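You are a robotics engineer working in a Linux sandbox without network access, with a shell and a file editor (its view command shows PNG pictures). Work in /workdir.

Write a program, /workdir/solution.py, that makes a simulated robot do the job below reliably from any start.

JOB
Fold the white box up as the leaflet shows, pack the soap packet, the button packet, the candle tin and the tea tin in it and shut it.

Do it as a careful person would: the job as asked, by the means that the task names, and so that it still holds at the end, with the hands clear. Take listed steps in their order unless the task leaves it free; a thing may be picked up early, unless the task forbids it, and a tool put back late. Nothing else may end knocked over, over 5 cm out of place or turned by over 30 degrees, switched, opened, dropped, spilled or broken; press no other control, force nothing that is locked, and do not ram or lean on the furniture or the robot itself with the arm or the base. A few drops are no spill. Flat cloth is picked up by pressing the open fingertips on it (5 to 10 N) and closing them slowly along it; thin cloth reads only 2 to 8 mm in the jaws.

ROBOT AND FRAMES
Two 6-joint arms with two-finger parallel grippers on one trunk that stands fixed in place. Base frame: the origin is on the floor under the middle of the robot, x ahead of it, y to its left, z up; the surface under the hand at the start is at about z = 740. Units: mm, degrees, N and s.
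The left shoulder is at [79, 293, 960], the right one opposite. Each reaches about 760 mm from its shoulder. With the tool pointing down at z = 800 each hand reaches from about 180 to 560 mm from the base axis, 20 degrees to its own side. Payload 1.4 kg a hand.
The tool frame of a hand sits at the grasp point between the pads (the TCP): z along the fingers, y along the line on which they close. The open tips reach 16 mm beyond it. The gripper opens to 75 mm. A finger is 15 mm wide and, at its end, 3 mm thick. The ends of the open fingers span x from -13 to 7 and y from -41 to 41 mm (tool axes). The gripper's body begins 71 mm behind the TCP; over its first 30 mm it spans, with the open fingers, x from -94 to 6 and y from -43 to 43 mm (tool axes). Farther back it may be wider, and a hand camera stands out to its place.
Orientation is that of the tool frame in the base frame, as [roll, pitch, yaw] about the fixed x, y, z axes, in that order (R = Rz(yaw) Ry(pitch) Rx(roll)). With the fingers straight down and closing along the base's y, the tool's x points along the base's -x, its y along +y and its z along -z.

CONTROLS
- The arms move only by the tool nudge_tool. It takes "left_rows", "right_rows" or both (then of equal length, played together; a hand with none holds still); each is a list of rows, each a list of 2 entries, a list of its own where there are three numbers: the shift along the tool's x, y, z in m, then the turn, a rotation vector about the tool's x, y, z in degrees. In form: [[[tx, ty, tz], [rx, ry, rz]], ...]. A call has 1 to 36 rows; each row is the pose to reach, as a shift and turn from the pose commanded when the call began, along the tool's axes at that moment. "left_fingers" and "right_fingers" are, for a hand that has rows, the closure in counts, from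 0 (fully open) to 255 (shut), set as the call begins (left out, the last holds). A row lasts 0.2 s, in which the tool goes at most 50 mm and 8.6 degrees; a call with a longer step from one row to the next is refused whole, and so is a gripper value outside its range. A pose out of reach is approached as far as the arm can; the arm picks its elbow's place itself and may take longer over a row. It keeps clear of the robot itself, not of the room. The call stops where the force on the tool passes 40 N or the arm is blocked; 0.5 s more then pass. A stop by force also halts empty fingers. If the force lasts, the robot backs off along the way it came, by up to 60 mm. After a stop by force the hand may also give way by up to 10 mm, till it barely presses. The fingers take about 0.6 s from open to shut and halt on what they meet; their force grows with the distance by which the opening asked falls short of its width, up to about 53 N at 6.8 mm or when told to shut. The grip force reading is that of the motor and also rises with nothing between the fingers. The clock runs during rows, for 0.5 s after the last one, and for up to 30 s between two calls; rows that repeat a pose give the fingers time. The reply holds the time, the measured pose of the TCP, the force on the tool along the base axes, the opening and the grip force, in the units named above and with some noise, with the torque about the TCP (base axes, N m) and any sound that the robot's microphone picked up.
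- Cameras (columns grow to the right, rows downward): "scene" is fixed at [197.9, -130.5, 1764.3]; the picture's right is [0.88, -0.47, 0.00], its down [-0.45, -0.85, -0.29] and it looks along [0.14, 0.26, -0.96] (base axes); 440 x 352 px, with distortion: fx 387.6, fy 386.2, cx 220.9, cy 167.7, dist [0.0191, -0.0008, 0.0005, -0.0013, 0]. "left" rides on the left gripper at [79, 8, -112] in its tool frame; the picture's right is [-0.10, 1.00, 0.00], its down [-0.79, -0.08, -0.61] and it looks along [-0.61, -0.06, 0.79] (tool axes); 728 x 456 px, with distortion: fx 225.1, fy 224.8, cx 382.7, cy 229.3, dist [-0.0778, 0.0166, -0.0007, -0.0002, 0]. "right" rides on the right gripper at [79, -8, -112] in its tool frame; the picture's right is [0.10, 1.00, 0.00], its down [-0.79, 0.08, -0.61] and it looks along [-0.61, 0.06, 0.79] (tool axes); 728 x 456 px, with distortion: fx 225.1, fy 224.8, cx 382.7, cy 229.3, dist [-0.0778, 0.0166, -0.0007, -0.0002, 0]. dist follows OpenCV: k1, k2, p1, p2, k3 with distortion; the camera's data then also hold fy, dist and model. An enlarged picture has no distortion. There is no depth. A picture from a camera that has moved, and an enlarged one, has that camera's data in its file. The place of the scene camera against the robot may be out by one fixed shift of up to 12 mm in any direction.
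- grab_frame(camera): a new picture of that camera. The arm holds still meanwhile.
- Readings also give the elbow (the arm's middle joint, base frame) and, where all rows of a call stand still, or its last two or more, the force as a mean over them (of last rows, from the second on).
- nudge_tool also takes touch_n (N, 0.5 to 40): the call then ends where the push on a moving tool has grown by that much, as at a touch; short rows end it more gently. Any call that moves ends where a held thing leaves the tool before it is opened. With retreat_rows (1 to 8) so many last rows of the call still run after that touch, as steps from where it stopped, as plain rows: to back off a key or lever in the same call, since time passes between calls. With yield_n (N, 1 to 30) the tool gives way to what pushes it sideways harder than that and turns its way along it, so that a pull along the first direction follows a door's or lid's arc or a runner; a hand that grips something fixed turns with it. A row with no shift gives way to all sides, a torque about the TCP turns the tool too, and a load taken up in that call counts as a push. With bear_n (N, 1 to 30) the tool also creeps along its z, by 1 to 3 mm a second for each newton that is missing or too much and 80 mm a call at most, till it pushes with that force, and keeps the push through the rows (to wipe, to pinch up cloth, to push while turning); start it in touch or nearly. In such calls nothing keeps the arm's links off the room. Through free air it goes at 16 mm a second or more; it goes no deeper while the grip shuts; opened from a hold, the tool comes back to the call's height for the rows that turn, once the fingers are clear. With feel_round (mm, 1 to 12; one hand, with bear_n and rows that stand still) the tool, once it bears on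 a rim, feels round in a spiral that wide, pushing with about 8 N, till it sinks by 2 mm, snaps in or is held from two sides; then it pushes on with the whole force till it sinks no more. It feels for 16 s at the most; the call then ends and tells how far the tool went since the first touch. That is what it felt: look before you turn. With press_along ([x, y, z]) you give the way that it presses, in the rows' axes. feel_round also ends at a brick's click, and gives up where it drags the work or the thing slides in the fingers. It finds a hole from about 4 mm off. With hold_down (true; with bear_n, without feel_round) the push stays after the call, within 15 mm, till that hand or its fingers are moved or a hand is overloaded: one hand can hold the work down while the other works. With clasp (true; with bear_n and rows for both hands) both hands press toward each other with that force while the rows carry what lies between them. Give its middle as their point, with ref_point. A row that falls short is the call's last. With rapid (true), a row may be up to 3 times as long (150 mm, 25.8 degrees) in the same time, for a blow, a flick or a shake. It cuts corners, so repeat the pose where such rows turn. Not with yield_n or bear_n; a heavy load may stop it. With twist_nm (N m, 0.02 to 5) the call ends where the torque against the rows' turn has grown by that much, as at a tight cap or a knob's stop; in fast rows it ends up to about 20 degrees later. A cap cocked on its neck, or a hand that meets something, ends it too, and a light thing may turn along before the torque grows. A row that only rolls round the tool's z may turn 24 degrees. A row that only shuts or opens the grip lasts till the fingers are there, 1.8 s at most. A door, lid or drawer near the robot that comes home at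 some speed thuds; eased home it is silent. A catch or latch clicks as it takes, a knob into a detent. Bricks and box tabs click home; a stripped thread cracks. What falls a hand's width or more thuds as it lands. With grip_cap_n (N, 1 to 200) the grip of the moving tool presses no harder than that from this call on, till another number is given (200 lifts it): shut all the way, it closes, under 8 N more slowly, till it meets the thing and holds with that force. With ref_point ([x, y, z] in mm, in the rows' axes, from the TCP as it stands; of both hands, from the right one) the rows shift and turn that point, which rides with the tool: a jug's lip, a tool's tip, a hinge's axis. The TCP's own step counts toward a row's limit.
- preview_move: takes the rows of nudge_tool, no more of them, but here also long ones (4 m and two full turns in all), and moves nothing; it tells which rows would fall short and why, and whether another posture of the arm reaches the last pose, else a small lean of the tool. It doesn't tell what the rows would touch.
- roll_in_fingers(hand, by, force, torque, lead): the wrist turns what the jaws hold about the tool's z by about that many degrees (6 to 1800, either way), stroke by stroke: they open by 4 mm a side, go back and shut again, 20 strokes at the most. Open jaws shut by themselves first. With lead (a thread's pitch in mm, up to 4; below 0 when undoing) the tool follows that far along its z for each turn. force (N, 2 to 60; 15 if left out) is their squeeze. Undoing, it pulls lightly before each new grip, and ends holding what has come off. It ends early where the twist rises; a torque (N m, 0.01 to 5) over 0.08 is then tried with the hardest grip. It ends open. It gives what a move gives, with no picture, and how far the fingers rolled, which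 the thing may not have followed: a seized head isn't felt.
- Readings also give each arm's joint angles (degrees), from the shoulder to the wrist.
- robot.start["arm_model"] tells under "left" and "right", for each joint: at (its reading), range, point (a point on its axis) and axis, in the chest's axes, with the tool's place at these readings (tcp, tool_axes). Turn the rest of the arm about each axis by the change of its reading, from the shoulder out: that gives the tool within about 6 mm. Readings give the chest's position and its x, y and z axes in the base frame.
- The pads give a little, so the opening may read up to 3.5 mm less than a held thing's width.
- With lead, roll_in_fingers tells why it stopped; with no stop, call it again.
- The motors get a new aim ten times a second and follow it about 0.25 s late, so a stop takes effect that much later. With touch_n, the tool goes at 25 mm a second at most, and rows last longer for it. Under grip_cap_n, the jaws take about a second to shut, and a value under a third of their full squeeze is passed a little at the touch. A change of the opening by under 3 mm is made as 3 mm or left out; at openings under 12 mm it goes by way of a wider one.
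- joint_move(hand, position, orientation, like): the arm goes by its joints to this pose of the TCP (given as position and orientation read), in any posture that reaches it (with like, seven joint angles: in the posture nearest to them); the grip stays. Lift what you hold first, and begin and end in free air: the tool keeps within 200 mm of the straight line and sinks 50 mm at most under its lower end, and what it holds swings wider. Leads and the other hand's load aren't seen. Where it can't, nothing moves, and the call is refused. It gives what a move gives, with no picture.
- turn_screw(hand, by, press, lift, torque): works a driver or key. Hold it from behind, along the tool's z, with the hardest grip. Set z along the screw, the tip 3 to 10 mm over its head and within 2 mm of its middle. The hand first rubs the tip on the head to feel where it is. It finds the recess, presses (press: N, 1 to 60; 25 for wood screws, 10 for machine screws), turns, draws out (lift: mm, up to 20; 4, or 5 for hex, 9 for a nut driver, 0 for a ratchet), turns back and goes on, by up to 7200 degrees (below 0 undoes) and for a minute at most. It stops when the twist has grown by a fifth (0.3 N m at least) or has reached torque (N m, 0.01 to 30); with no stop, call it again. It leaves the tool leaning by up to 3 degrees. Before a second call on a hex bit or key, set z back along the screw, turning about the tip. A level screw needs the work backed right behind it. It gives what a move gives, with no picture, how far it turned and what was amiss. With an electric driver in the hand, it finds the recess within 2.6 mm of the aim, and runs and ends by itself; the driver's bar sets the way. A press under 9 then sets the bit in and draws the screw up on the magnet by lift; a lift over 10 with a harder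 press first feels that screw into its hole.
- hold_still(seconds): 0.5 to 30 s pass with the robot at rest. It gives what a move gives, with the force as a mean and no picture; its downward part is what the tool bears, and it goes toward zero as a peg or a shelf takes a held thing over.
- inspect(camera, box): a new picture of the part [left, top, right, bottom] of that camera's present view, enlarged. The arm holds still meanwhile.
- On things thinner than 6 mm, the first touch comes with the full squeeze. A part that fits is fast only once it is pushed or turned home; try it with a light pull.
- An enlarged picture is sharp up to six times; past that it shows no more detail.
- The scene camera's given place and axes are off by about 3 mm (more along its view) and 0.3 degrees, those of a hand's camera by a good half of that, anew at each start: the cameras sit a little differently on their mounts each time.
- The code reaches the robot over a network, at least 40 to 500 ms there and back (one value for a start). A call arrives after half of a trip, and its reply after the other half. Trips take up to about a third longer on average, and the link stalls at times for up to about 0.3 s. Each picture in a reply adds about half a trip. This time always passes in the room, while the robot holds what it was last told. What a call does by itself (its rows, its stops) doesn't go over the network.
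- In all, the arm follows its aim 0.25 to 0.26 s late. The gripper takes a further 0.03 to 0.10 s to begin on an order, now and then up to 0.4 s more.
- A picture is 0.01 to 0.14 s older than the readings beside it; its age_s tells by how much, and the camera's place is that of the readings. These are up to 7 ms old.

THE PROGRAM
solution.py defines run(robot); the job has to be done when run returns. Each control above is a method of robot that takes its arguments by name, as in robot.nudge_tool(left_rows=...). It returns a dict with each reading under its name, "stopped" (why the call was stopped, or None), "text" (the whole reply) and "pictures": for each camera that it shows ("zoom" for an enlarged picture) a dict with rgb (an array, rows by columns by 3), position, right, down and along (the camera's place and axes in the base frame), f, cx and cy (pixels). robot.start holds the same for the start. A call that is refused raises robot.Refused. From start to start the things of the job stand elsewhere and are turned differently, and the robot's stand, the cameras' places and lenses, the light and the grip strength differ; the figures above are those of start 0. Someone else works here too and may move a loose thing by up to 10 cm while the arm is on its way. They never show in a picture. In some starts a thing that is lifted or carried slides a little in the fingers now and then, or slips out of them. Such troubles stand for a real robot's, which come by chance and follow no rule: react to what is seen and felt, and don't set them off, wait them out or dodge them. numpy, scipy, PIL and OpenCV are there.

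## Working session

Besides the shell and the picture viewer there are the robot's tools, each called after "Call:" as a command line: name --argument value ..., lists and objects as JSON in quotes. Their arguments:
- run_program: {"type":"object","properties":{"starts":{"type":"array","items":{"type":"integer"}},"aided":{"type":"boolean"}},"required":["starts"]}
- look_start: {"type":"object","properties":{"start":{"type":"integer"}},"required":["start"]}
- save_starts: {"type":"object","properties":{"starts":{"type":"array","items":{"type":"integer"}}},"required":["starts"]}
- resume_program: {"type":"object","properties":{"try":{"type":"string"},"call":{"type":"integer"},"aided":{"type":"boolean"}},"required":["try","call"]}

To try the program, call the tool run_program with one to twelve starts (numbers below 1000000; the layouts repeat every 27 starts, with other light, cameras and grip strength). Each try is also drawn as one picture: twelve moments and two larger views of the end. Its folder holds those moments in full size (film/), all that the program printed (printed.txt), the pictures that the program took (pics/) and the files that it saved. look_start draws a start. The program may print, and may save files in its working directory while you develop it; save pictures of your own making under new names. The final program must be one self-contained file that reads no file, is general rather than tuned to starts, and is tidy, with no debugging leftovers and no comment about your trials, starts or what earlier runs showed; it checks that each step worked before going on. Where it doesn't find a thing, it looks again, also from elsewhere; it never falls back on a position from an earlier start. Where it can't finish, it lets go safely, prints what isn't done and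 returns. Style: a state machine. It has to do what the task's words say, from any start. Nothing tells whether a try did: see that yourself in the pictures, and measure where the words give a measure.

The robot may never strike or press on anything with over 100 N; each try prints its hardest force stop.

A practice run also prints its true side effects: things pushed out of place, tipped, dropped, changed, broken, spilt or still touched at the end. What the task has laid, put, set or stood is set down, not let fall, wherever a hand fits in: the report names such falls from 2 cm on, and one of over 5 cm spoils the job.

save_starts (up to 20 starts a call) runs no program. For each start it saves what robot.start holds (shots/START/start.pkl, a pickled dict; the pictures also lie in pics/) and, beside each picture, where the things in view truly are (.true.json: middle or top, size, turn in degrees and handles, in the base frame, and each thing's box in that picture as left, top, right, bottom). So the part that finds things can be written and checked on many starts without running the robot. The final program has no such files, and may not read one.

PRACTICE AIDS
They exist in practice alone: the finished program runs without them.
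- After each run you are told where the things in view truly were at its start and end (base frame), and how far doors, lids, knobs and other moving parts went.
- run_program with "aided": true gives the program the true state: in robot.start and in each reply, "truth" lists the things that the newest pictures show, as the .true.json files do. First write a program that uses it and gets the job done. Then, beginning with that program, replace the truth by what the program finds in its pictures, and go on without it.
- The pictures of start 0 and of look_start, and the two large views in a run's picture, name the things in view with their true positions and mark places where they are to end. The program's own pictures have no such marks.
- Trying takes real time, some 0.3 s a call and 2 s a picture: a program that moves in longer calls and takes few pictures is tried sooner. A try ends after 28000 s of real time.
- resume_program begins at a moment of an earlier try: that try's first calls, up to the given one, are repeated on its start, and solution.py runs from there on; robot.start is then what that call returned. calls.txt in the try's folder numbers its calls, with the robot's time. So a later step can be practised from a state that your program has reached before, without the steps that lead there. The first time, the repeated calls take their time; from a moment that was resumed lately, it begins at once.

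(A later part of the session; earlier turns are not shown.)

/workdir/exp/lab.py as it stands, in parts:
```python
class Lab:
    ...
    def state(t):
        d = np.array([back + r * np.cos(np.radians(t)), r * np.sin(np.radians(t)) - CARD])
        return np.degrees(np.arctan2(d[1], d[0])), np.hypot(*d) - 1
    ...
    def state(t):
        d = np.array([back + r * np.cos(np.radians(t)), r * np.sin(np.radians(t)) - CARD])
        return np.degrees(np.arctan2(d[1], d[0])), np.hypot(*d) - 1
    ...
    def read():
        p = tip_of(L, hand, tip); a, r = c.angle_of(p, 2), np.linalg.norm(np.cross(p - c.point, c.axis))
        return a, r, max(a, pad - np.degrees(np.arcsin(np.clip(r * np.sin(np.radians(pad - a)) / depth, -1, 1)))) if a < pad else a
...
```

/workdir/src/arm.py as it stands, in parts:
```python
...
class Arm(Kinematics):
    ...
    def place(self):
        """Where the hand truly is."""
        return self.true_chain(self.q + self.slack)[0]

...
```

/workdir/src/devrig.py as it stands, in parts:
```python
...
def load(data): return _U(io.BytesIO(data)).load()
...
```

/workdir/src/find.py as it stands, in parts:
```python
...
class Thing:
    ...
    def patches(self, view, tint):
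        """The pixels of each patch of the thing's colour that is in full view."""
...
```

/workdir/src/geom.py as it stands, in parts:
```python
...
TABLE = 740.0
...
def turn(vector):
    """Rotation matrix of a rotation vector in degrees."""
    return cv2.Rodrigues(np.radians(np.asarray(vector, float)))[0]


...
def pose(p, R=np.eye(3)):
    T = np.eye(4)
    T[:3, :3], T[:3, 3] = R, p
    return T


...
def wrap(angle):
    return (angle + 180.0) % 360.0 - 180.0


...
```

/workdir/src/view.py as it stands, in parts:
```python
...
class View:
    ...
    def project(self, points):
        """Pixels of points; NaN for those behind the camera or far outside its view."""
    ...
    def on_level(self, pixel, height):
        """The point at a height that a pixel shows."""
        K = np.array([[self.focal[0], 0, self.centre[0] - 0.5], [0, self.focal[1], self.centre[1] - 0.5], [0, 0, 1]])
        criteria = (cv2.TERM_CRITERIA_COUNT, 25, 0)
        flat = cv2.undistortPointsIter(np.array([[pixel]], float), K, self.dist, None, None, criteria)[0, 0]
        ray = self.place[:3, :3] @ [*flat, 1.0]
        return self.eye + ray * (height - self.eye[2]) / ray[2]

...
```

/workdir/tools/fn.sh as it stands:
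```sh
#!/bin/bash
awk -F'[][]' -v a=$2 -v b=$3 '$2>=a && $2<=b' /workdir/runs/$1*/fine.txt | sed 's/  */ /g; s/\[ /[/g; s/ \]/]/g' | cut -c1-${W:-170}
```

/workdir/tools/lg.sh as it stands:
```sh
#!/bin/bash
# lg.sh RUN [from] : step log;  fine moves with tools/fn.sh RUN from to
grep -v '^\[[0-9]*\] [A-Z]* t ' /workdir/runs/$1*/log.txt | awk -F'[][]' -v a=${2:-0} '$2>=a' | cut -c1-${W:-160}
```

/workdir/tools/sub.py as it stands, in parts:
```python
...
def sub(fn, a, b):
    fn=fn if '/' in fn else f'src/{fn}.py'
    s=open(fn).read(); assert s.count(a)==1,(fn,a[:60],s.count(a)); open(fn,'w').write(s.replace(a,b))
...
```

```bash
cd /workdir; cat tools/t_seek.py tools/t_seek2.py tools/sub.py; cat src/devrun.py; ls runs/062_start41 | head -50; ls runs/ | tail -20
```

```text
# t_seek.py seek.pkl ... : what each thing's search gives, and the pictures
exec(open('/workdir/tools/dev.py').read())
ims=[]
for f in sys.argv[1:]:
    V,things,tints,T=load(open(f,'rb').read()); v=V[0]; T={t['name']:t for t in T or []}
    im=bright(v.rgb); cs,_=cv2.findContours(v.hidden,cv2.RETR_LIST,cv2.CHAIN_APPROX_NONE); cv2.drawContours(im,cs,-1,(0,200,200),1)
    for t in things:
        if t.name in T and not t.packed:
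            r=t.seek(v,tints[v.hand]); print(f[-18:],t.name,'was',t.place,'now',r and (round(r[0]),r[1],round(r[2])),'true',T[t.name]['centre'],T[t.name]['yaw'])
            if t.place is not None:
                px=v.project(t.corners())
                if np.isfinite(px).all(): cv2.polylines(im,[cv2.convexHull(px.round().astype(np.int32))],True,(0,0,255),1)
    ims.append(im[100:,180:580])
sheet(ims,3)
exec(open('/workdir/tools/dev.py').read())
ims=[]
for f,name in [a.split(':') for a in sys.argv[1:]]:
    V,things,tints,T=load(open(f,'rb').read()); v=V[0]; t=[t for t in things if t.name.startswith(name)][0]
    own,strong=t.colour(v,tints[v.hand]); px=v.project(t.corners()); c=px.mean(0).astype(int)
    ways = np.array([turn(a * Z)[:2, 0] for a in range(0, 360, 12)]).T
    for p in t.patches(v,tints[v.hand]):
        if np.linalg.norm(p.mean(0)-c)<30: print(len(p),((px@ways).max(0)-np.sort(p@ways,axis=0)[-2]-1.2).round())
    im=bright(v.rgb); m=np.dstack([own*255,strong*255,v.hidden*100]).astype(np.uint8)
    ims+=[cv2.resize(x[c[1]-50:c[1]+50,c[0]-50:c[0]+50],None,fx=2.5,fy=2.5,interpolation=0) for x in (im,m)]
sheet(ims,4)
import os; os.chdir('/workdir')
def sub(fn, a, b):
    fn=fn if '/' in fn else f'src/{fn}.py'
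    s=open(fn).read(); assert s.count(a)==1,(fn,a[:60],s.count(a)); open(fn,'w').write(s.replace(a,b))
def cut(fn, a, z, b):
    fn=fn if '/' in fn else f'src/{fn}.py'
    s=open(fn).read(); i=s.index(a); j=s.index(z,i) if z else len(s); open(fn,'w').write(s[:i]+b+s[j:])

import time as _time, traceback, functools
DEV = dict(robot=None, job=None, said={}, depth=0)
def log(*a):
    with open('log.txt', 'a') as f: print(f"[{DEV['robot'].n}]", *a, file=f)
def truth_line():
    t = DEV['robot'].truth or []; b = true_place(t); out = ''
    if b: out += f"({b['centre'][0]:.0f},{b['centre'][1]:.0f},{b['yaw']+90:.0f}{',z%d t%d' % (b['centre'][2], b['tilt']) if b['tilt'] or b['centre'][2] > 742 else ''}) "
    old = DEV['said']; new = {k: v for k, v in true_angles(t).items() if abs(v - old.get(k, 0)) > 1.4}; old |= new
    return out + ' '.join(f'{abbr(k)}={v:.0f}' for k, v in sorted(new.items()))
def traced(cls, name, args=True):
    f = getattr(cls, name)
    @functools.wraps(f)
    def g(s, *a, **k):
        label = name + ' ' + ' '.join(getattr(x, 'name', x) for x in a if isinstance(x, (str, Thing)))
        DEV['depth'] += 1
        try: r = f(s, *a, **k)
        except Failure as e: log('  ' * DEV['depth'] + label, 'FAILED', str(e)[:150], truth_line()); raise
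        finally: DEV['depth'] -= 1
        log('  ' * (DEV['depth'] + 1) + label, '' if r is None else np.round(r, 1), truth_line()); return r
    setattr(cls, name, g)
for _n in 'drag shift pry swing fold fold_front_ear fold_back_ear slip_under raise_front roll_inner_wall press_rim raise_lid bring_lid_over shut press_lid'.split(): traced(Hands, _n)
for _n in ('pick', 'put'): traced(Porter, _n)
traced(Scene, 'locate')
_move = Rig.move
def move(s, paths, *a, **k):
    try: _move(s, paths, *a, **k)
    finally:
        job = DEV['job']
        if job.box is not None and DEV['depth']:
            I = inverse(job.box.place); b = true_place(DEV['robot'].truth or []); t = true_angles(DEV['robot'].truth or [])
            old = DEV.setdefault('fine', {}); new = {n: v for n, v in t.items() if abs(v - old.get(n, 0)) > 0.9}; old |= new
            tips = {h: (k.get('pushes') or {}).get(h, (0, TIP))[1] for h in set(paths) | set(k.get('gaps') or {})}
            with open('fine.txt', 'a') as f:
                print(f"[{DEV['robot'].n}]", sys._getframe(1).f_code.co_name[:4], b and (round(b['centre'][0]), round(b['centre'][1]), round(b['yaw'] + 90)), *(f'{abbr(n)}={v:.0f}' for n, v in new.items()),
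                      *(f"| {h[0]} {apply(I @ s.arms[h].place, tip)} F {I[:3, :3] @ s.arms[h].push(np.array(tip))} g{s.arms[h].gap:.0f}" for h, tip in tips.items()), (DEV['robot'].last or {}).get('heard') or '',
                      *(f'!{h[0]}{n:.0f}' for h in HANDS for n in [np.linalg.norm((DEV['robot'].last or {}).get(h + '_wrist_force', 0))] if n > 28), file=f)
import sys
Rig.move = move
_follow = Tracker.follow
def follow(s, views, choices, far=False):
    R = DEV['robot']; dump((s, views, choices, far, DEV['truths']), f'look_{R.n}_{int(far)}.pkl')
    share = _follow(s, views, choices, far); t = {}; b = None
    for T in DEV['truths']: t |= true_angles(T or []); b = true_place(T or []) or b
    p = s.box.place; out = f'look{"F" * far} {share:.2f} ({p[0, 3]:.0f},{p[1, 3]:.0f},{turn_of(p)[2]:.0f}) '
    if b: out += f"err({p[0, 3] - b['centre'][0]:.0f},{p[1, 3] - b['centre'][1]:.0f},{wrap(turn_of(p)[2] - b['yaw'] - 90):.0f}) "
    names = {n for c in choices for a in c for n in a}
    log('    ' + out + ' '.join(f"{abbr(n)}={v:.0f}" + (f'/{t[n]:.0f}' if n in t else '') for n, v in s.box.angles.items()
                                if (n in names and len(names) < 5) or n in names and ' ' not in n or abs(v - t.get(n, v)) > 3.5))
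    return share
Tracker.follow = follow
_picture = Rig.picture
def picture(s, hand):
    r = _picture(s, hand); DEV['truths'] = DEV.get('truths', [])[-1:] + [DEV['robot'].truth]; return r
Rig.picture = picture
_Table = Table.__init__
def table(s, *a):
    dump(a, 'table.pkl'); _Table(s, *a); job = DEV['job']; b = true_place(DEV['robot'].truth or []); p = job.box.place
    log('table', s.front, s.back, 'box', p[:2, 3], turn_of(p)[2].round(1), b and (b['centre'][:2], b['yaw'] + 90), [t.place is not None and t.place[:2].round().tolist() for t in job.scene.things],
        [(a.offsets, a.base[:3, 3]) for a in job.rig.arms.values()])
Table.__init__ = table
class Halt(Exception): pass
def staged(name):
    f = getattr(Job, name)
    def g(s):
        views, s.scene.views = s.scene.views, s.scene.views if name == 'survey' else []
        dump((DEV['robot'].n, s), f"mark_{DEV['robot'].n}.pkl"); s.scene.views = views
        log(name.upper(), 't', round((DEV['robot'].last or {}).get('time_s', 0)))
        if name == UNTIL or sum(s.troubles.values()) > DEV['troubles'] + TROUBLES: raise Halt
        try: return f(s)
        except Failure as e: log('FAILURE', str(e)[:200]); raise
    setattr(Job, name, g)
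for _n in Job.STEPS: staged(_n)
def run(robot):
    robot = DEV['robot'] = Counting(robot)
    if BLOB: robot.n, job = load(base64.b64decode(BLOB)); job.rig.robot = robot
    else: job = Job(robot)
    DEV['job'], DEV['troubles'] = job, sum(job.troubles.values())
    try: job.run()
    except Halt: print('halted at', job.state)
    except Exception: print(traceback.format_exc()[-900:])
_notice = Scene.notice
def notice(s, views):
    if len(views) == 1: dump((views, s.things, s.tracker.tints, DEV['robot'].truth), f"seek_{DEV['robot'].n}.pkl")
    return _notice(s, views)
Scene.notice = notice
calls.txt
film
film.png
fine.txt
log.txt
look_106_0.pkl
look_153_0.pkl
look_175_0.pkl
look_220_0.pkl
look_245_0.pkl
look_265_0.pkl
look_285_0.pkl
look_305_0.pkl
look_32_0.pkl
look_330_0.pkl
look_350_0.pkl
look_370_0.pkl
look_390_0.pkl
look_394_0.pkl
look_413_0.pkl
look_467_0.pkl
look_515_0.pkl
look_562_0.pkl
look_577_0.pkl
look_581_0.pkl
look_600_0.pkl
look_622_0.pkl
look_66_0.pkl
look_681_0.pkl
look_703_0.pkl
look_756_0.pkl
look_760_0.pkl
look_779_0.pkl
look_801_0.pkl
look_84_0.pkl
look_857_0.pkl
look_907_0.pkl
look_907_1.pkl
look_911_0.pkl
look_915_0.pkl
look_943_0.pkl
look_971_0.pkl
look_999_0.pkl
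mark_0.pkl
mark_102.pkl
mark_1023.pkl
mark_149.pkl
mark_171.pkl
mark_216.pkl
mark_220.pkl
056_start108
057_start108
058_start108
059_start108
060_start28
060_start29
060_start30
060_start32
060_start39
060_start41
061_start28
061_start32
061_start39
061_start41
062_start32
062_start34
062_start35
062_start36
062_start39
062_start41
```

```bash
cd /workdir; cat > tools/t_seek3.py <<'E'
# statistics of the things' outline fits: misfit against true error
exec(open('/workdir/tools/dev.py').read())
import glob
ways = np.array([turn(a * Z)[:2, 0] for a in range(0, 360, 12)]).T
rows=[]
for f in sorted(glob.glob('runs/06[0-9]_*/seek_*.pkl')):
    try: V,things,tints,T=load(open(f,'rb').read())
    except Exception as e: continue
    v=V[0]; T={t['name']:t for t in T or []}
    for t in things:
        if t.packed: continue
        for pixels in t.patches(v,tints[v.hand]):
            reach = np.sort(pixels @ ways, axis=0)[-2] + 1.2
            guess = v.on_level(pixels.mean(0), TABLE + 0.6 * t.size[2]); distance = np.linalg.norm(guess - v.eye)
            if distance > 650 or (guess - v.eye) @ v.place[:3, 2] < 0: continue
            def misfits(state):
                corners = v.project(t.corners(pose([*state[:2], TABLE], turn(state[2] * Z))))
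                return np.nan_to_num((corners @ ways).max(0) - reach, nan=50)
            fit=min((least_squares(misfits, [*guess[:2], yaw], max_nfev=25) for yaw in ((0,) if t.is_round else (0,60,120))),key=lambda f:f.cost)
            size=np.mean([np.ptp(v.project(t.corners(pose([*fit.x[:2], TABLE], turn(fit.x[2] * Z))))@w) for w in ways.T])
            err=np.linalg.norm(fit.x[:2]-T[t.name]['centre'][:2]) if t.name in T else 999
            m=max(fit.fun.std(), 0.7 * abs(fit.fun.mean())) / (0.6 + 250 / distance)
            dy=0 if t.is_round or t.name not in T else wrap(2*(fit.x[2]-T[t.name]['yaw']))/2
            rows.append((m,f[5:],t.name[:4],round(distance),round(size),round(fit.fun.mean(),1),round(fit.fun.std(),1),round(fit.fun.min(),1),round(err),round(dy)))
rows.sort()
print(len(rows), sum(r[0]<0.7 for r in rows), 'worst err of good', sorted(r[-2] for r in rows if r[0]<0.7)[-5:])
for r in rows:
    if 0.7<r[0]<3.2: print(round(r[0],2),*r[1:])
E
python3 tools/t_seek3.py
```

```text
463 296 worst err of good [19, 19, 19, 19, 19]
0.72 062_start39/seek_1031.pkl butt 257 58 -1.6 0.5 -2.5 14 0
0.72 061_start32/seek_136.pkl tea  253 45 0.4 1.1 -1.8 3 0
0.73 062_start32/seek_1166.pkl tea  255 45 0.2 1.1 -1.6 4 0
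0.75 060_start30/seek_40.pkl tea  586 48 1.1 0.7 -0.0 4 0
0.79 060_start32/seek_76.pkl cand 580 33 -0.7 0.8 -2.6 10 0
0.79 062_start34/seek_94.pkl cand 529 43 0.5 0.8 -0.8 11 0
0.79 062_start39/seek_37.pkl butt 482 46 0.8 0.9 -1.1 7 -3
0.8 060_start32/seek_73.pkl cand 595 30 -1.1 0.8 -2.7 9 0
0.83 060_start29/seek_109.pkl cand 531 43 0.3 0.9 -1.1 11 0
0.85 062_start41/seek_37.pkl tea  278 43 1.2 1.3 -1.5 4 0
0.86 061_start32/seek_76.pkl cand 583 33 -0.9 0.9 -3.0 10 0
0.86 061_start41/seek_37.pkl tea  278 43 1.2 1.3 -2.0 4 0
0.88 060_start41/seek_37.pkl tea  277 43 1.2 1.3 -1.7 4 0
0.89 061_start32/seek_73.pkl cand 596 30 -1.3 0.9 -2.8 9 0
0.91 062_start39/seek_1051.pkl butt 253 58 -2.1 0.4 -2.9 18 0
0.93 061_start39/seek_109.pkl butt 554 59 0.1 1.0 -2.2 13 -18
0.97 061_start32/seek_103.pkl butt 595 52 0.8 1.0 -1.7 6 -8
0.98 060_start39/seek_57.pkl butt 520 41 0.9 1.1 -0.8 10 -1
1.01 062_start41/seek_931.pkl soap 129 82 1.9 2.6 -1.2 6 2
1.04 062_start34/seek_94.pkl tea  176 61 1.5 2.1 -2.3 16 0
1.04 062_start34/seek_74.pkl tea  176 62 1.5 2.1 -2.6 16 0
1.06 062_start36/seek_37.pkl soap 523 55 0.5 1.1 -1.8 7 5
1.06 062_start32/seek_105.pkl butt 594 51 0.9 1.1 -1.7 6 -7
1.08 062_start39/seek_112.pkl butt 556 59 0.1 1.1 -2.3 14 -19
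1.09 062_start41/seek_37.pkl soap 562 40 1.0 1.1 -0.7 7 3
1.11 061_start41/seek_37.pkl soap 562 41 1.0 1.2 -0.6 8 1
1.12 060_start41/seek_37.pkl soap 562 41 1.1 1.2 -0.5 8 4
1.17 060_start32/seek_103.pkl butt 594 51 1.0 1.2 -1.9 7 -8
1.17 062_start41/seek_959.pkl soap 128 82 2.4 3.0 -1.2 6 2
1.18 060_start32/seek_76.pkl soap 644 47 0.4 1.2 -1.8 17 59
1.19 060_start32/seek_139.pkl soap 593 46 1.1 1.2 -1.3 9 -10
1.2 062_start39/seek_109.pkl butt 563 50 0.4 1.2 -2.6 13 50
1.2 062_start41/seek_1015.pkl soap 128 83 2.4 3.1 -1.1 6 3
1.2 061_start39/seek_106.pkl butt 563 50 0.3 1.3 -2.8 15 52
1.24 062_start41/seek_987.pkl soap 127 83 2.6 3.2 -1.0 6 2
1.24 061_start32/seek_76.pkl soap 647 47 0.5 1.2 -1.9 16 59
1.26 060_start32/seek_142.pkl soap 580 51 0.9 1.3 -1.5 9 -16
1.35 061_start32/seek_142.pkl soap 588 35 0.8 1.4 -1.5 19 53
1.35 060_start39/seek_126.pkl butt 559 56 0.3 1.4 -2.8 15 -15
1.36 062_start32/seek_145.pkl soap 584 35 0.8 1.4 -1.4 19 53
1.42 062_start32/seek_142.pkl soap 596 34 0.9 1.4 -1.5 16 48
1.44 061_start32/seek_139.pkl soap 604 33 0.7 1.5 -1.9 15 46
1.51 062_start39/seek_106.pkl butt 587 42 0.2 1.6 -2.9 15 -7
1.56 060_start39/seek_123.pkl tea  511 36 -0.6 1.7 -4.6 7 0
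1.58 061_start39/seek_103.pkl tea  510 35 -0.4 1.7 -4.5 7 0
1.59 061_start39/seek_106.pkl tea  492 43 -0.9 1.8 -4.0 7 0
1.6 060_start39/seek_123.pkl butt 588 42 0.1 1.6 -3.1 15 -8
1.63 061_start39/seek_103.pkl butt 586 41 0.1 1.7 -3.0 16 -8
1.64 062_start39/seek_106.pkl tea  511 35 -0.5 1.8 -4.6 8 0
1.65 062_start32/seek_77.pkl soap 641 47 0.4 1.6 -3.4 17 66
1.67 060_start39/seek_126.pkl tea  486 49 -0.7 1.9 -3.7 8 0
1.82 062_start39/seek_109.pkl tea  491 43 -0.9 2.0 -4.0 7 0
2.04 060_start30/seek_76.pkl tea  231 62 4.4 3.4 -3.4 10 0
2.56 062_start35/seek_77.pkl tea  222 75 5.8 4.4 -4.6 4 0
```

```bash
cd /workdir; python3 - <<'E'
exec(open('tools/sub.py').read())
sub('find',"/ (0.6 + 250 / distance)","/ (0.2 + 620 / distance)")
E
ls runs/062_start39/mark_1[12]*; tools/lg.sh 062_start39 1160 | cut -c1-170; tools/fn.sh 062_start39 1175 1230 | cut -c1-150
```

```text
runs/062_start39/mark_1101.pkl
runs/062_start39/mark_1137.pkl
runs/062_start39/mark_1171.pkl
runs/062_start39/mark_1175.pkl
runs/062_start39/mark_1227.pkl
runs/062_start39/mark_1283.pkl
[1171]   put   (334,-61,90) 
[1175]     look 0.70 (326,-62,89) err(-8,-1,-1) rim=90/86
[1191]     bring_lid_over  59.8 (334,-61,90) back=91 lid=55
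[1223]   shut   (334,-63,89) back=75 flap=61 lid=58 RBE=89
[1227]     look 0.74 (326,-65,88) err(-8,-1,-1) rim=90/86 back=50/50 lid=45/44 flap=61/61
[1243]     bring_lid_over  60.8 (334,-64,89) back=83 lid=65
[1275]   shut   (327,-99,90) back=67 flap=63 lid=52
[1279]     look 0.40 (321,-58,88) err(-6,42,-1) rim=90/86 back=72 lid=36/45 flap=55/63
[1279]     lookF 0.65 (319,-100,88) err(-8,-0,-1) rim=90/86 back=50 lid=45/45 flap=63/63 RW=91/87
[1283]     look 0.50 (320,-60,88) err(-7,40,-1) rim=90/86 back=90/51 lid=12/45 flap=88/63 RW=93/87
[1283]     lookF 0.65 (319,-100,89) err(-8,-0,-0) rim=90/86 back=51/51 lid=44/45 flap=64/63 RW=91/87
[1299]     bring_lid_over  60.6 (327,-99,89) back=83 lid=65
[1331]   shut   (321,-130,89) back=67 flap=65 lid=52
[1335]     look 0.62 (312,-124,88) err(-9,7,-1) rim=91/86 back=56/51 lid=42/45 flap=67/65 RW=91/87
[1335]     lookF 0.63 (312,-132,88) err(-9,-1,-1) rim=90/86 back=51/51 lid=46/45 flap=65/65 RW=91/87
[1339]     look 0.53 (313,-90,89) err(-8,41,-0) rim=91/86 back=84 lid=20/45 flap=82/65 RW=92/87
[1339]     lookF 0.68 (312,-131,89) err(-9,-0,-0) rim=91/86 back=52 lid=44/45 flap=65/65 RW=91/87
[1355]     bring_lid_over  59.8 (321,-131,89) back=83 lid=65
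[1387]   shut   (315,-158,89) back=68 flap=68 lid=53
[1391]     look 0.60 (306,-152,88) err(-9,6,-1) rim=91/86 back=56/51 lid=42/45 flap=70/68 RW=92/87
[1391]     lookF 0.63 (306,-160,88) err(-9,-2,-1) rim=91/86 back=51/51 lid=46/45 flap=68/68
[1395]     look 0.44 (306,-117,89) err(-9,41,-0) rim=91/86 back=85 lid=21/45 flap=80/68 RW=91/87
[1395]     lookF 0.64 (305,-160,88) err(-10,-2,-1) rim=91/86 back=51 lid=45/45 flap=68/68 RW=91/87
[1411]     bring_lid_over  59.7 (315,-158,89) back=83 lid=65
[1443]   shut   (314,-169,88) back=72 flap=71 lid=56
[1447]     look 0.65 (303,-172,86) err(-11,-3,-2) rim=91/86 back=45/51 lid=48/45 flap=79/71 RW=91/87
[1447]     lookF 0.63 (303,-172,86) err(-11,-3,-2) rim=91/86 back=47/51 lid=48/45 flap=72/71 RW=91/87
[1451]     look 0.66 (304,-170,87) err(-10,-1,-1) rim=91/86 back=51 lid=45/45 flap=72/71 RW=92/87
[1451] FAILURE could not shut the box in 5 tries
[1177] go (334, -61, 90) | l [301.7 1.8 189.1] F [-0.9 -0.2 -0.2] g0 
[1179] go (334, -61, 90) | r [-64.3 -0.8 60.2] F [0.6 -0.2 -0.1] g0 
[1181] go (334, -61, 90) | r [-64.6 1.1 49.4] F [0.9 -0.2 -1.6] g0 
[1183] go (334, -61, 90) | r [-66.2 1.9 46.3] F [-0.2 -0.1 -10.7] g0 
[1185] go (334, -61, 90) | l [214.7 0.7 47.3] F [-0.6 -0.2 0.3] g0 
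[1187] go (334, -61, 90) lid=5 | l [75.3 1.8 154.4] F [-2. -0.3 -1.] g0 
[1189] go (334, -61, 90) lid=54 back=91 | l [-15.5 0.3 107.1] F [-0.9 0.2 -1.8] g0 
[1191] go (334, -61, 90) | r [-111.7 2.2 149.2] F [-2. -0.1 1.4] g0 
[1193] go (334, -61, 90) | r [-38.9 -39.5 120.] F [0.2 -0. -0.4] g75 
[1195] go (334, -61, 90) lid=56 flap=68 | r [-33.7 -40.3 103.1] F [1. -0.2 -3.3] g75 
[1197] go (334, -61, 90) | l [88.3 -40.5 38.8] F [-0.8 -0.4 -0.5] g0 
[1199] go (334, -61, 90) | l [73.9 -41. 38.1] F [-1.5 -0.4 -0.9] g0 
[1201] go (334, -61, 90) flap=81 lid=58 | l [71.6 -40.9 38.4] F [-0.9 -0.2 -0.4] g0 | r [-65.9 -40.9 85.5] F [0.9 -0. -2.9] g75 
[1203] go (334, -61, 90) flap=87 lid=61 | l [72.1 -40. 37.4] F [-1.2 -0.1 -0.3] g0 | r [-63.9 -41.3 76.4] F [1.6 0. -3.2] g75 
[1205] go (334, -61, 90) flap=96 lid=63 | l [71.7 -39.9 37.2] F [-1.7 -0.1 -0.1] g0 | r [-58.9 -41.1 70.4] F [2.2 0.1 -2.5] g75 
[1207] go (334, -61, 90) flap=102 | l [71.6 -39.4 36.8] F [-1.8 0.1 0.1] g0 | r [-54.4 -41.5 69.6] F [2.6 0.2 -1.8] g75 
[1209] go (334, -61, 90) lid=64 | l [71.5 -39.4 37.] F [-1.7 0. 0.1] g0 | r [-54.4 -41.3 66.9] F [2.8 0.1 -2.1] g75 
[1211] go (334, -61, 90) flap=104 lid=67 | l [71.5 -39.4 37.] F [-1.8 0. 0.1] g0 | r [-54.1 -41.3 59.5] F [2.8 0. -2.9] g75 
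[1213] go (334, -61, 90) lid=68 | l [71.5 -39.5 36.9] F [-2.1 0. 0.1] g0 | r [19.7 -40.2 68.4] F [3.8 0.1 -4.2] g75 
[1215] go (334, -61, 90) back=89 lid=76 flap=102 | l [71.9 -39.7 36.4] F [-2.3 0.1 0.1] g0 | r [20.1 -40.7 60.7] F [3. 0.2 -6.2] g75 
[1217] go (334, -61, 90) lid=80 flap=100 | l [71.8 -39.8 36.6] F [-1.4 -0.1 0.1] g0 | r [19. -40.5 57.3] F [0.5 -0.3 -7.7] g75 
[1219] go (334, -61, 90) | l [71.1 -39.9 36.6] F [0.3 0.1 0.1] g0 | r [17.9 -40.2 56.4] F [-1.2 -0.5 -9.5] g75 
[1221] go (334, -61, 90) flap=96 | l [71.4 -39.8 36.1] F [0.4 0.1 0.2] g0 | r [-20.6 -40.9 59.5] F [-1.5 -0.4 -1.2] g75 
[1223] go (334, -63, 89) flap=61 lid=58 back=75 RBE=89 | l [131. -39.6 71.] F [1.8 0.1 1.4] g0 | r [-28.3 -37.3 122.4] F [-0.8 -0.3 2.3] g75 
[1229] go (334, -64, 89) lid=44 | l [299.8 1. 189.7] F [-0.4 -0. 0.2] g0 
```

```bash
cd /workdir; for r in 32 34 35; do n=$(grep -m1 SHUT runs/062_start$r/log.txt | sed 's/\[\([0-9]*\).*/\1/'); echo == $r $n; tools/fn.sh 062_start$r $((n+28)) $((n+50)) | cut -c1-130; done
```

```text
== 32 1195
[1223] go (324, -55, 90) flap=85 lid=62 | l [72.5 -40.2 38.8] F [-1.9 0.1 -0.6] g0 | r [-63.7 -40.2 77.5] F [1.9 0.1 -3.3] g75 
[1225] go (324, -55, 90) flap=94 lid=64 | l [71.9 -41.2 38.7] F [-2.2 0.2 -0.4] g0 | r [-59.2 -39.8 70.7] F [2.5 0.2 -2.6] g75 
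[1227] go (324, -55, 90) flap=102 | l [71.9 -41.1 38.5] F [-2.8 0.1 -0.3] g0 | r [-53.9 -39.7 70.6] F [2.7 0.2 -2.1] g75 
[1229] go (324, -55, 90) | l [71.9 -41.4 38.] F [-2.5 0.2 -0.2] g0 | r [-53.8 -39.7 69.6] F [2.8 0.1 -3.3] g75 
[1231] go (324, -55, 90) flap=104 lid=69 | l [72. -41.4 38.1] F [-2.6 0.2 -0.2] g0 | r [-54.4 -39.5 57.2] F [2.6 0.2 -2.6] g75 
[1233] go (324, -55, 90) | l [72. -41.3 38.1] F [-2.9 0.1 -0.2] g0 | r [19.4 -38.7 68.1] F [3.6 0.2 -3.8] g75 
[1235] go (324, -55, 90) lid=76 flap=101 | l [72.2 -41.2 37.9] F [-3.1 0.1 -0.2] g0 | r [19.5 -39.3 62.3] F [3.3 0.1 -6.5] g75 
[1237] go (324, -55, 90) lid=81 back=89 flap=98 | l [72.4 -41.3 37.4] F [-1.9 0. -0.3] g0 | r [18.7 -40. 58.1] F [0.9 -0.2 -8.1] g
[1239] go (324, -55, 90) lid=82 flap=97 | l [72.1 -41.2 37.2] F [-0.4 0.2 -0.3] g0 | r [17.4 -39.6 56.4] F [-0.9 -0.5 -9.8] g75 
[1241] go (324, -55, 90) flap=95 | l [72.1 -41.2 37.2] F [-0.4 0.2 -0.3] g0 | r [-20.9 -39.7 58.6] F [-1.4 -0.6 -0.8] g75 
[1243] go (323, -55, 89) lid=83 flap=92 back=86 | l [131.3 -37.8 72.6] F [1.3 -0.2 1.1] g0 | r [-27.7 -35.9 124.9] F [-0.5 -0.7 1.
== 34 1116
[1144] go (313, -64, 89) flap=88 lid=61 | r [-62.3 -41.5 77.8] F [1.2 0.1 -2.3] g75 | l [72.8 -40. 38.] F [-1.1 0.1 -0.4] g0 
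[1146] go (313, -64, 89) flap=96 lid=64 | r [-58.4 -41.6 70.2] F [1.6 0.1 -1.5] g75 | l [72.8 -39.7 37.7] F [-1.5 0.1 -0.4] g0 
[1148] go (313, -64, 89) flap=102 | r [-54.1 -41.5 70.1] F [2. 0.2 -0.9] g75 | l [72.7 -39.7 37.7] F [-2.1 0.1 -0.3] g0 
[1150] go (313, -64, 89) | r [-53.9 -41.5 68.5] F [2.1 0. -1.8] g75 | l [72.7 -39.7 37.8] F [-1.9 0.1 -0.3] g0 
[1152] go (313, -64, 89) flap=104 lid=68 | r [-53.8 -41.2 59.1] F [2.1 -0. -2.3] g75 | l [72.7 -39.8 37.5] F [-2. 0.1 -0.2] g0 
[1154] go (313, -64, 89) lid=70 | r [19.5 -39.8 69.2] F [3.1 0. -4.3] g75 | l [72.7 -39.8 37.5] F [-2.2 0.1 -0.2] g0 
[1156] go (313, -64, 89) back=89 lid=80 flap=100 | r [19.4 -41. 60.4] F [2.3 0.1 -6.4] g75 | l [73.6 -40.5 36.8] F [-2.7 0.1 -0.3]
[1158] go (313, -64, 89) back=88 lid=83 flap=97 | r [19. -41.3 58.] F [0.4 -0.3 -8.1] g75 | l [73.8 -40.6 35.9] F [-1.6 0.2 -0.1] 
[1160] go (313, -64, 89) back=87 lid=85 flap=96 | r [19.1 -41.3 57.2] F [-1.1 -0.5 -10.] g75 | l [74.4 -39.7 35.5] F [-1.4 -0. -0.
[1162] go (313, -65, 89) flap=92 | r [-19. -41.2 58.2] F [-1.7 -0.7 -0.7] g75 | l [74.4 -39.7 35.5] F [-1.4 -0. -0.3] g0 
[1164] go (313, -65, 89) RBE=90 | r [-28.6 -37.4 122.6] F [-0.5 -0.6 1.9] g75 | l [131.6 -39.4 73.8] F [1.5 0.5 0.9] g0 
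== 35 1115
[1143] go (341, -56, 90) flap=84 lid=63 | r [-64.6 -41.8 77.6] F [2. 0.1 -2.5] g75 | l [72.3 -40.4 35.8] F [-0.9 0. 0.2] g0 
[1145] go (341, -56, 90) flap=94 | r [-59.3 -41.7 73.5] F [2.7 0.2 -3.2] g75 | l [72. -40.4 35.9] F [-1.6 0.1 0.4] g0 
[1147] go (341, -56, 90) flap=103 lid=64 | r [-54.1 -41.7 68.8] F [2.9 0.2 -2.] g75 | l [71.8 -40.9 36.1] F [-2.2 0.2 0.3] g0 
[1149] go (341, -56, 90) | r [-54.3 -41.7 68.2] F [3. 0.1 -2.7] g75 | l [71.6 -40.8 36.2] F [-1.9 0.2 0.3] g0 
[1151] go (341, -56, 90) flap=104 lid=68 | r [-54.2 -41.3 59.9] F [2.9 0.2 -3.4] g75 | l [71.7 -40.7 36.1] F [-1.9 0.2 0.3] g0 
[1153] go (341, -56, 90) lid=71 | r [19. -41. 67.4] F [3.7 0.4 -4.2] g75 | l [71.4 -40.4 36.] F [-1.9 0.2 0.5] g0 
[1155] go (341, -56, 90) lid=75 flap=102 | r [19.9 -41.1 63.3] F [3.6 0.2 -7.1] g75 | l [71.7 -40.5 35.9] F [-2.1 0.1 0.4] g0 
[1157] go (341, -56, 90) back=86 lid=82 flap=99 | r [19.8 -41.6 58.1] F [0.9 -0. -8.6] g75 | l [73.2 -40. 35.6] F [-1.8 0. -0.1] g
[1159] go (341, -56, 90) lid=83 flap=98 | r [18.6 -41. 56.2] F [-1.1 -0.3 -9.9] g75 | l [73. -39.7 34.8] F [-0.3 0.1 0.2] g0 
[1161] go (341, -56, 90) flap=92 | r [-20.6 -41. 59.4] F [-1.2 -0.3 -1.] g75 | l [73. -39.7 34.8] F [-0.3 0.1 0.2] g0 
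[1163] go (341, -57, 90) | r [-28.8 -36.3 124.8] F [-0.3 -0.6 1.1] g75 | l [131.1 -37.4 70.9] F [2.8 0.4 1.8] g0 
```

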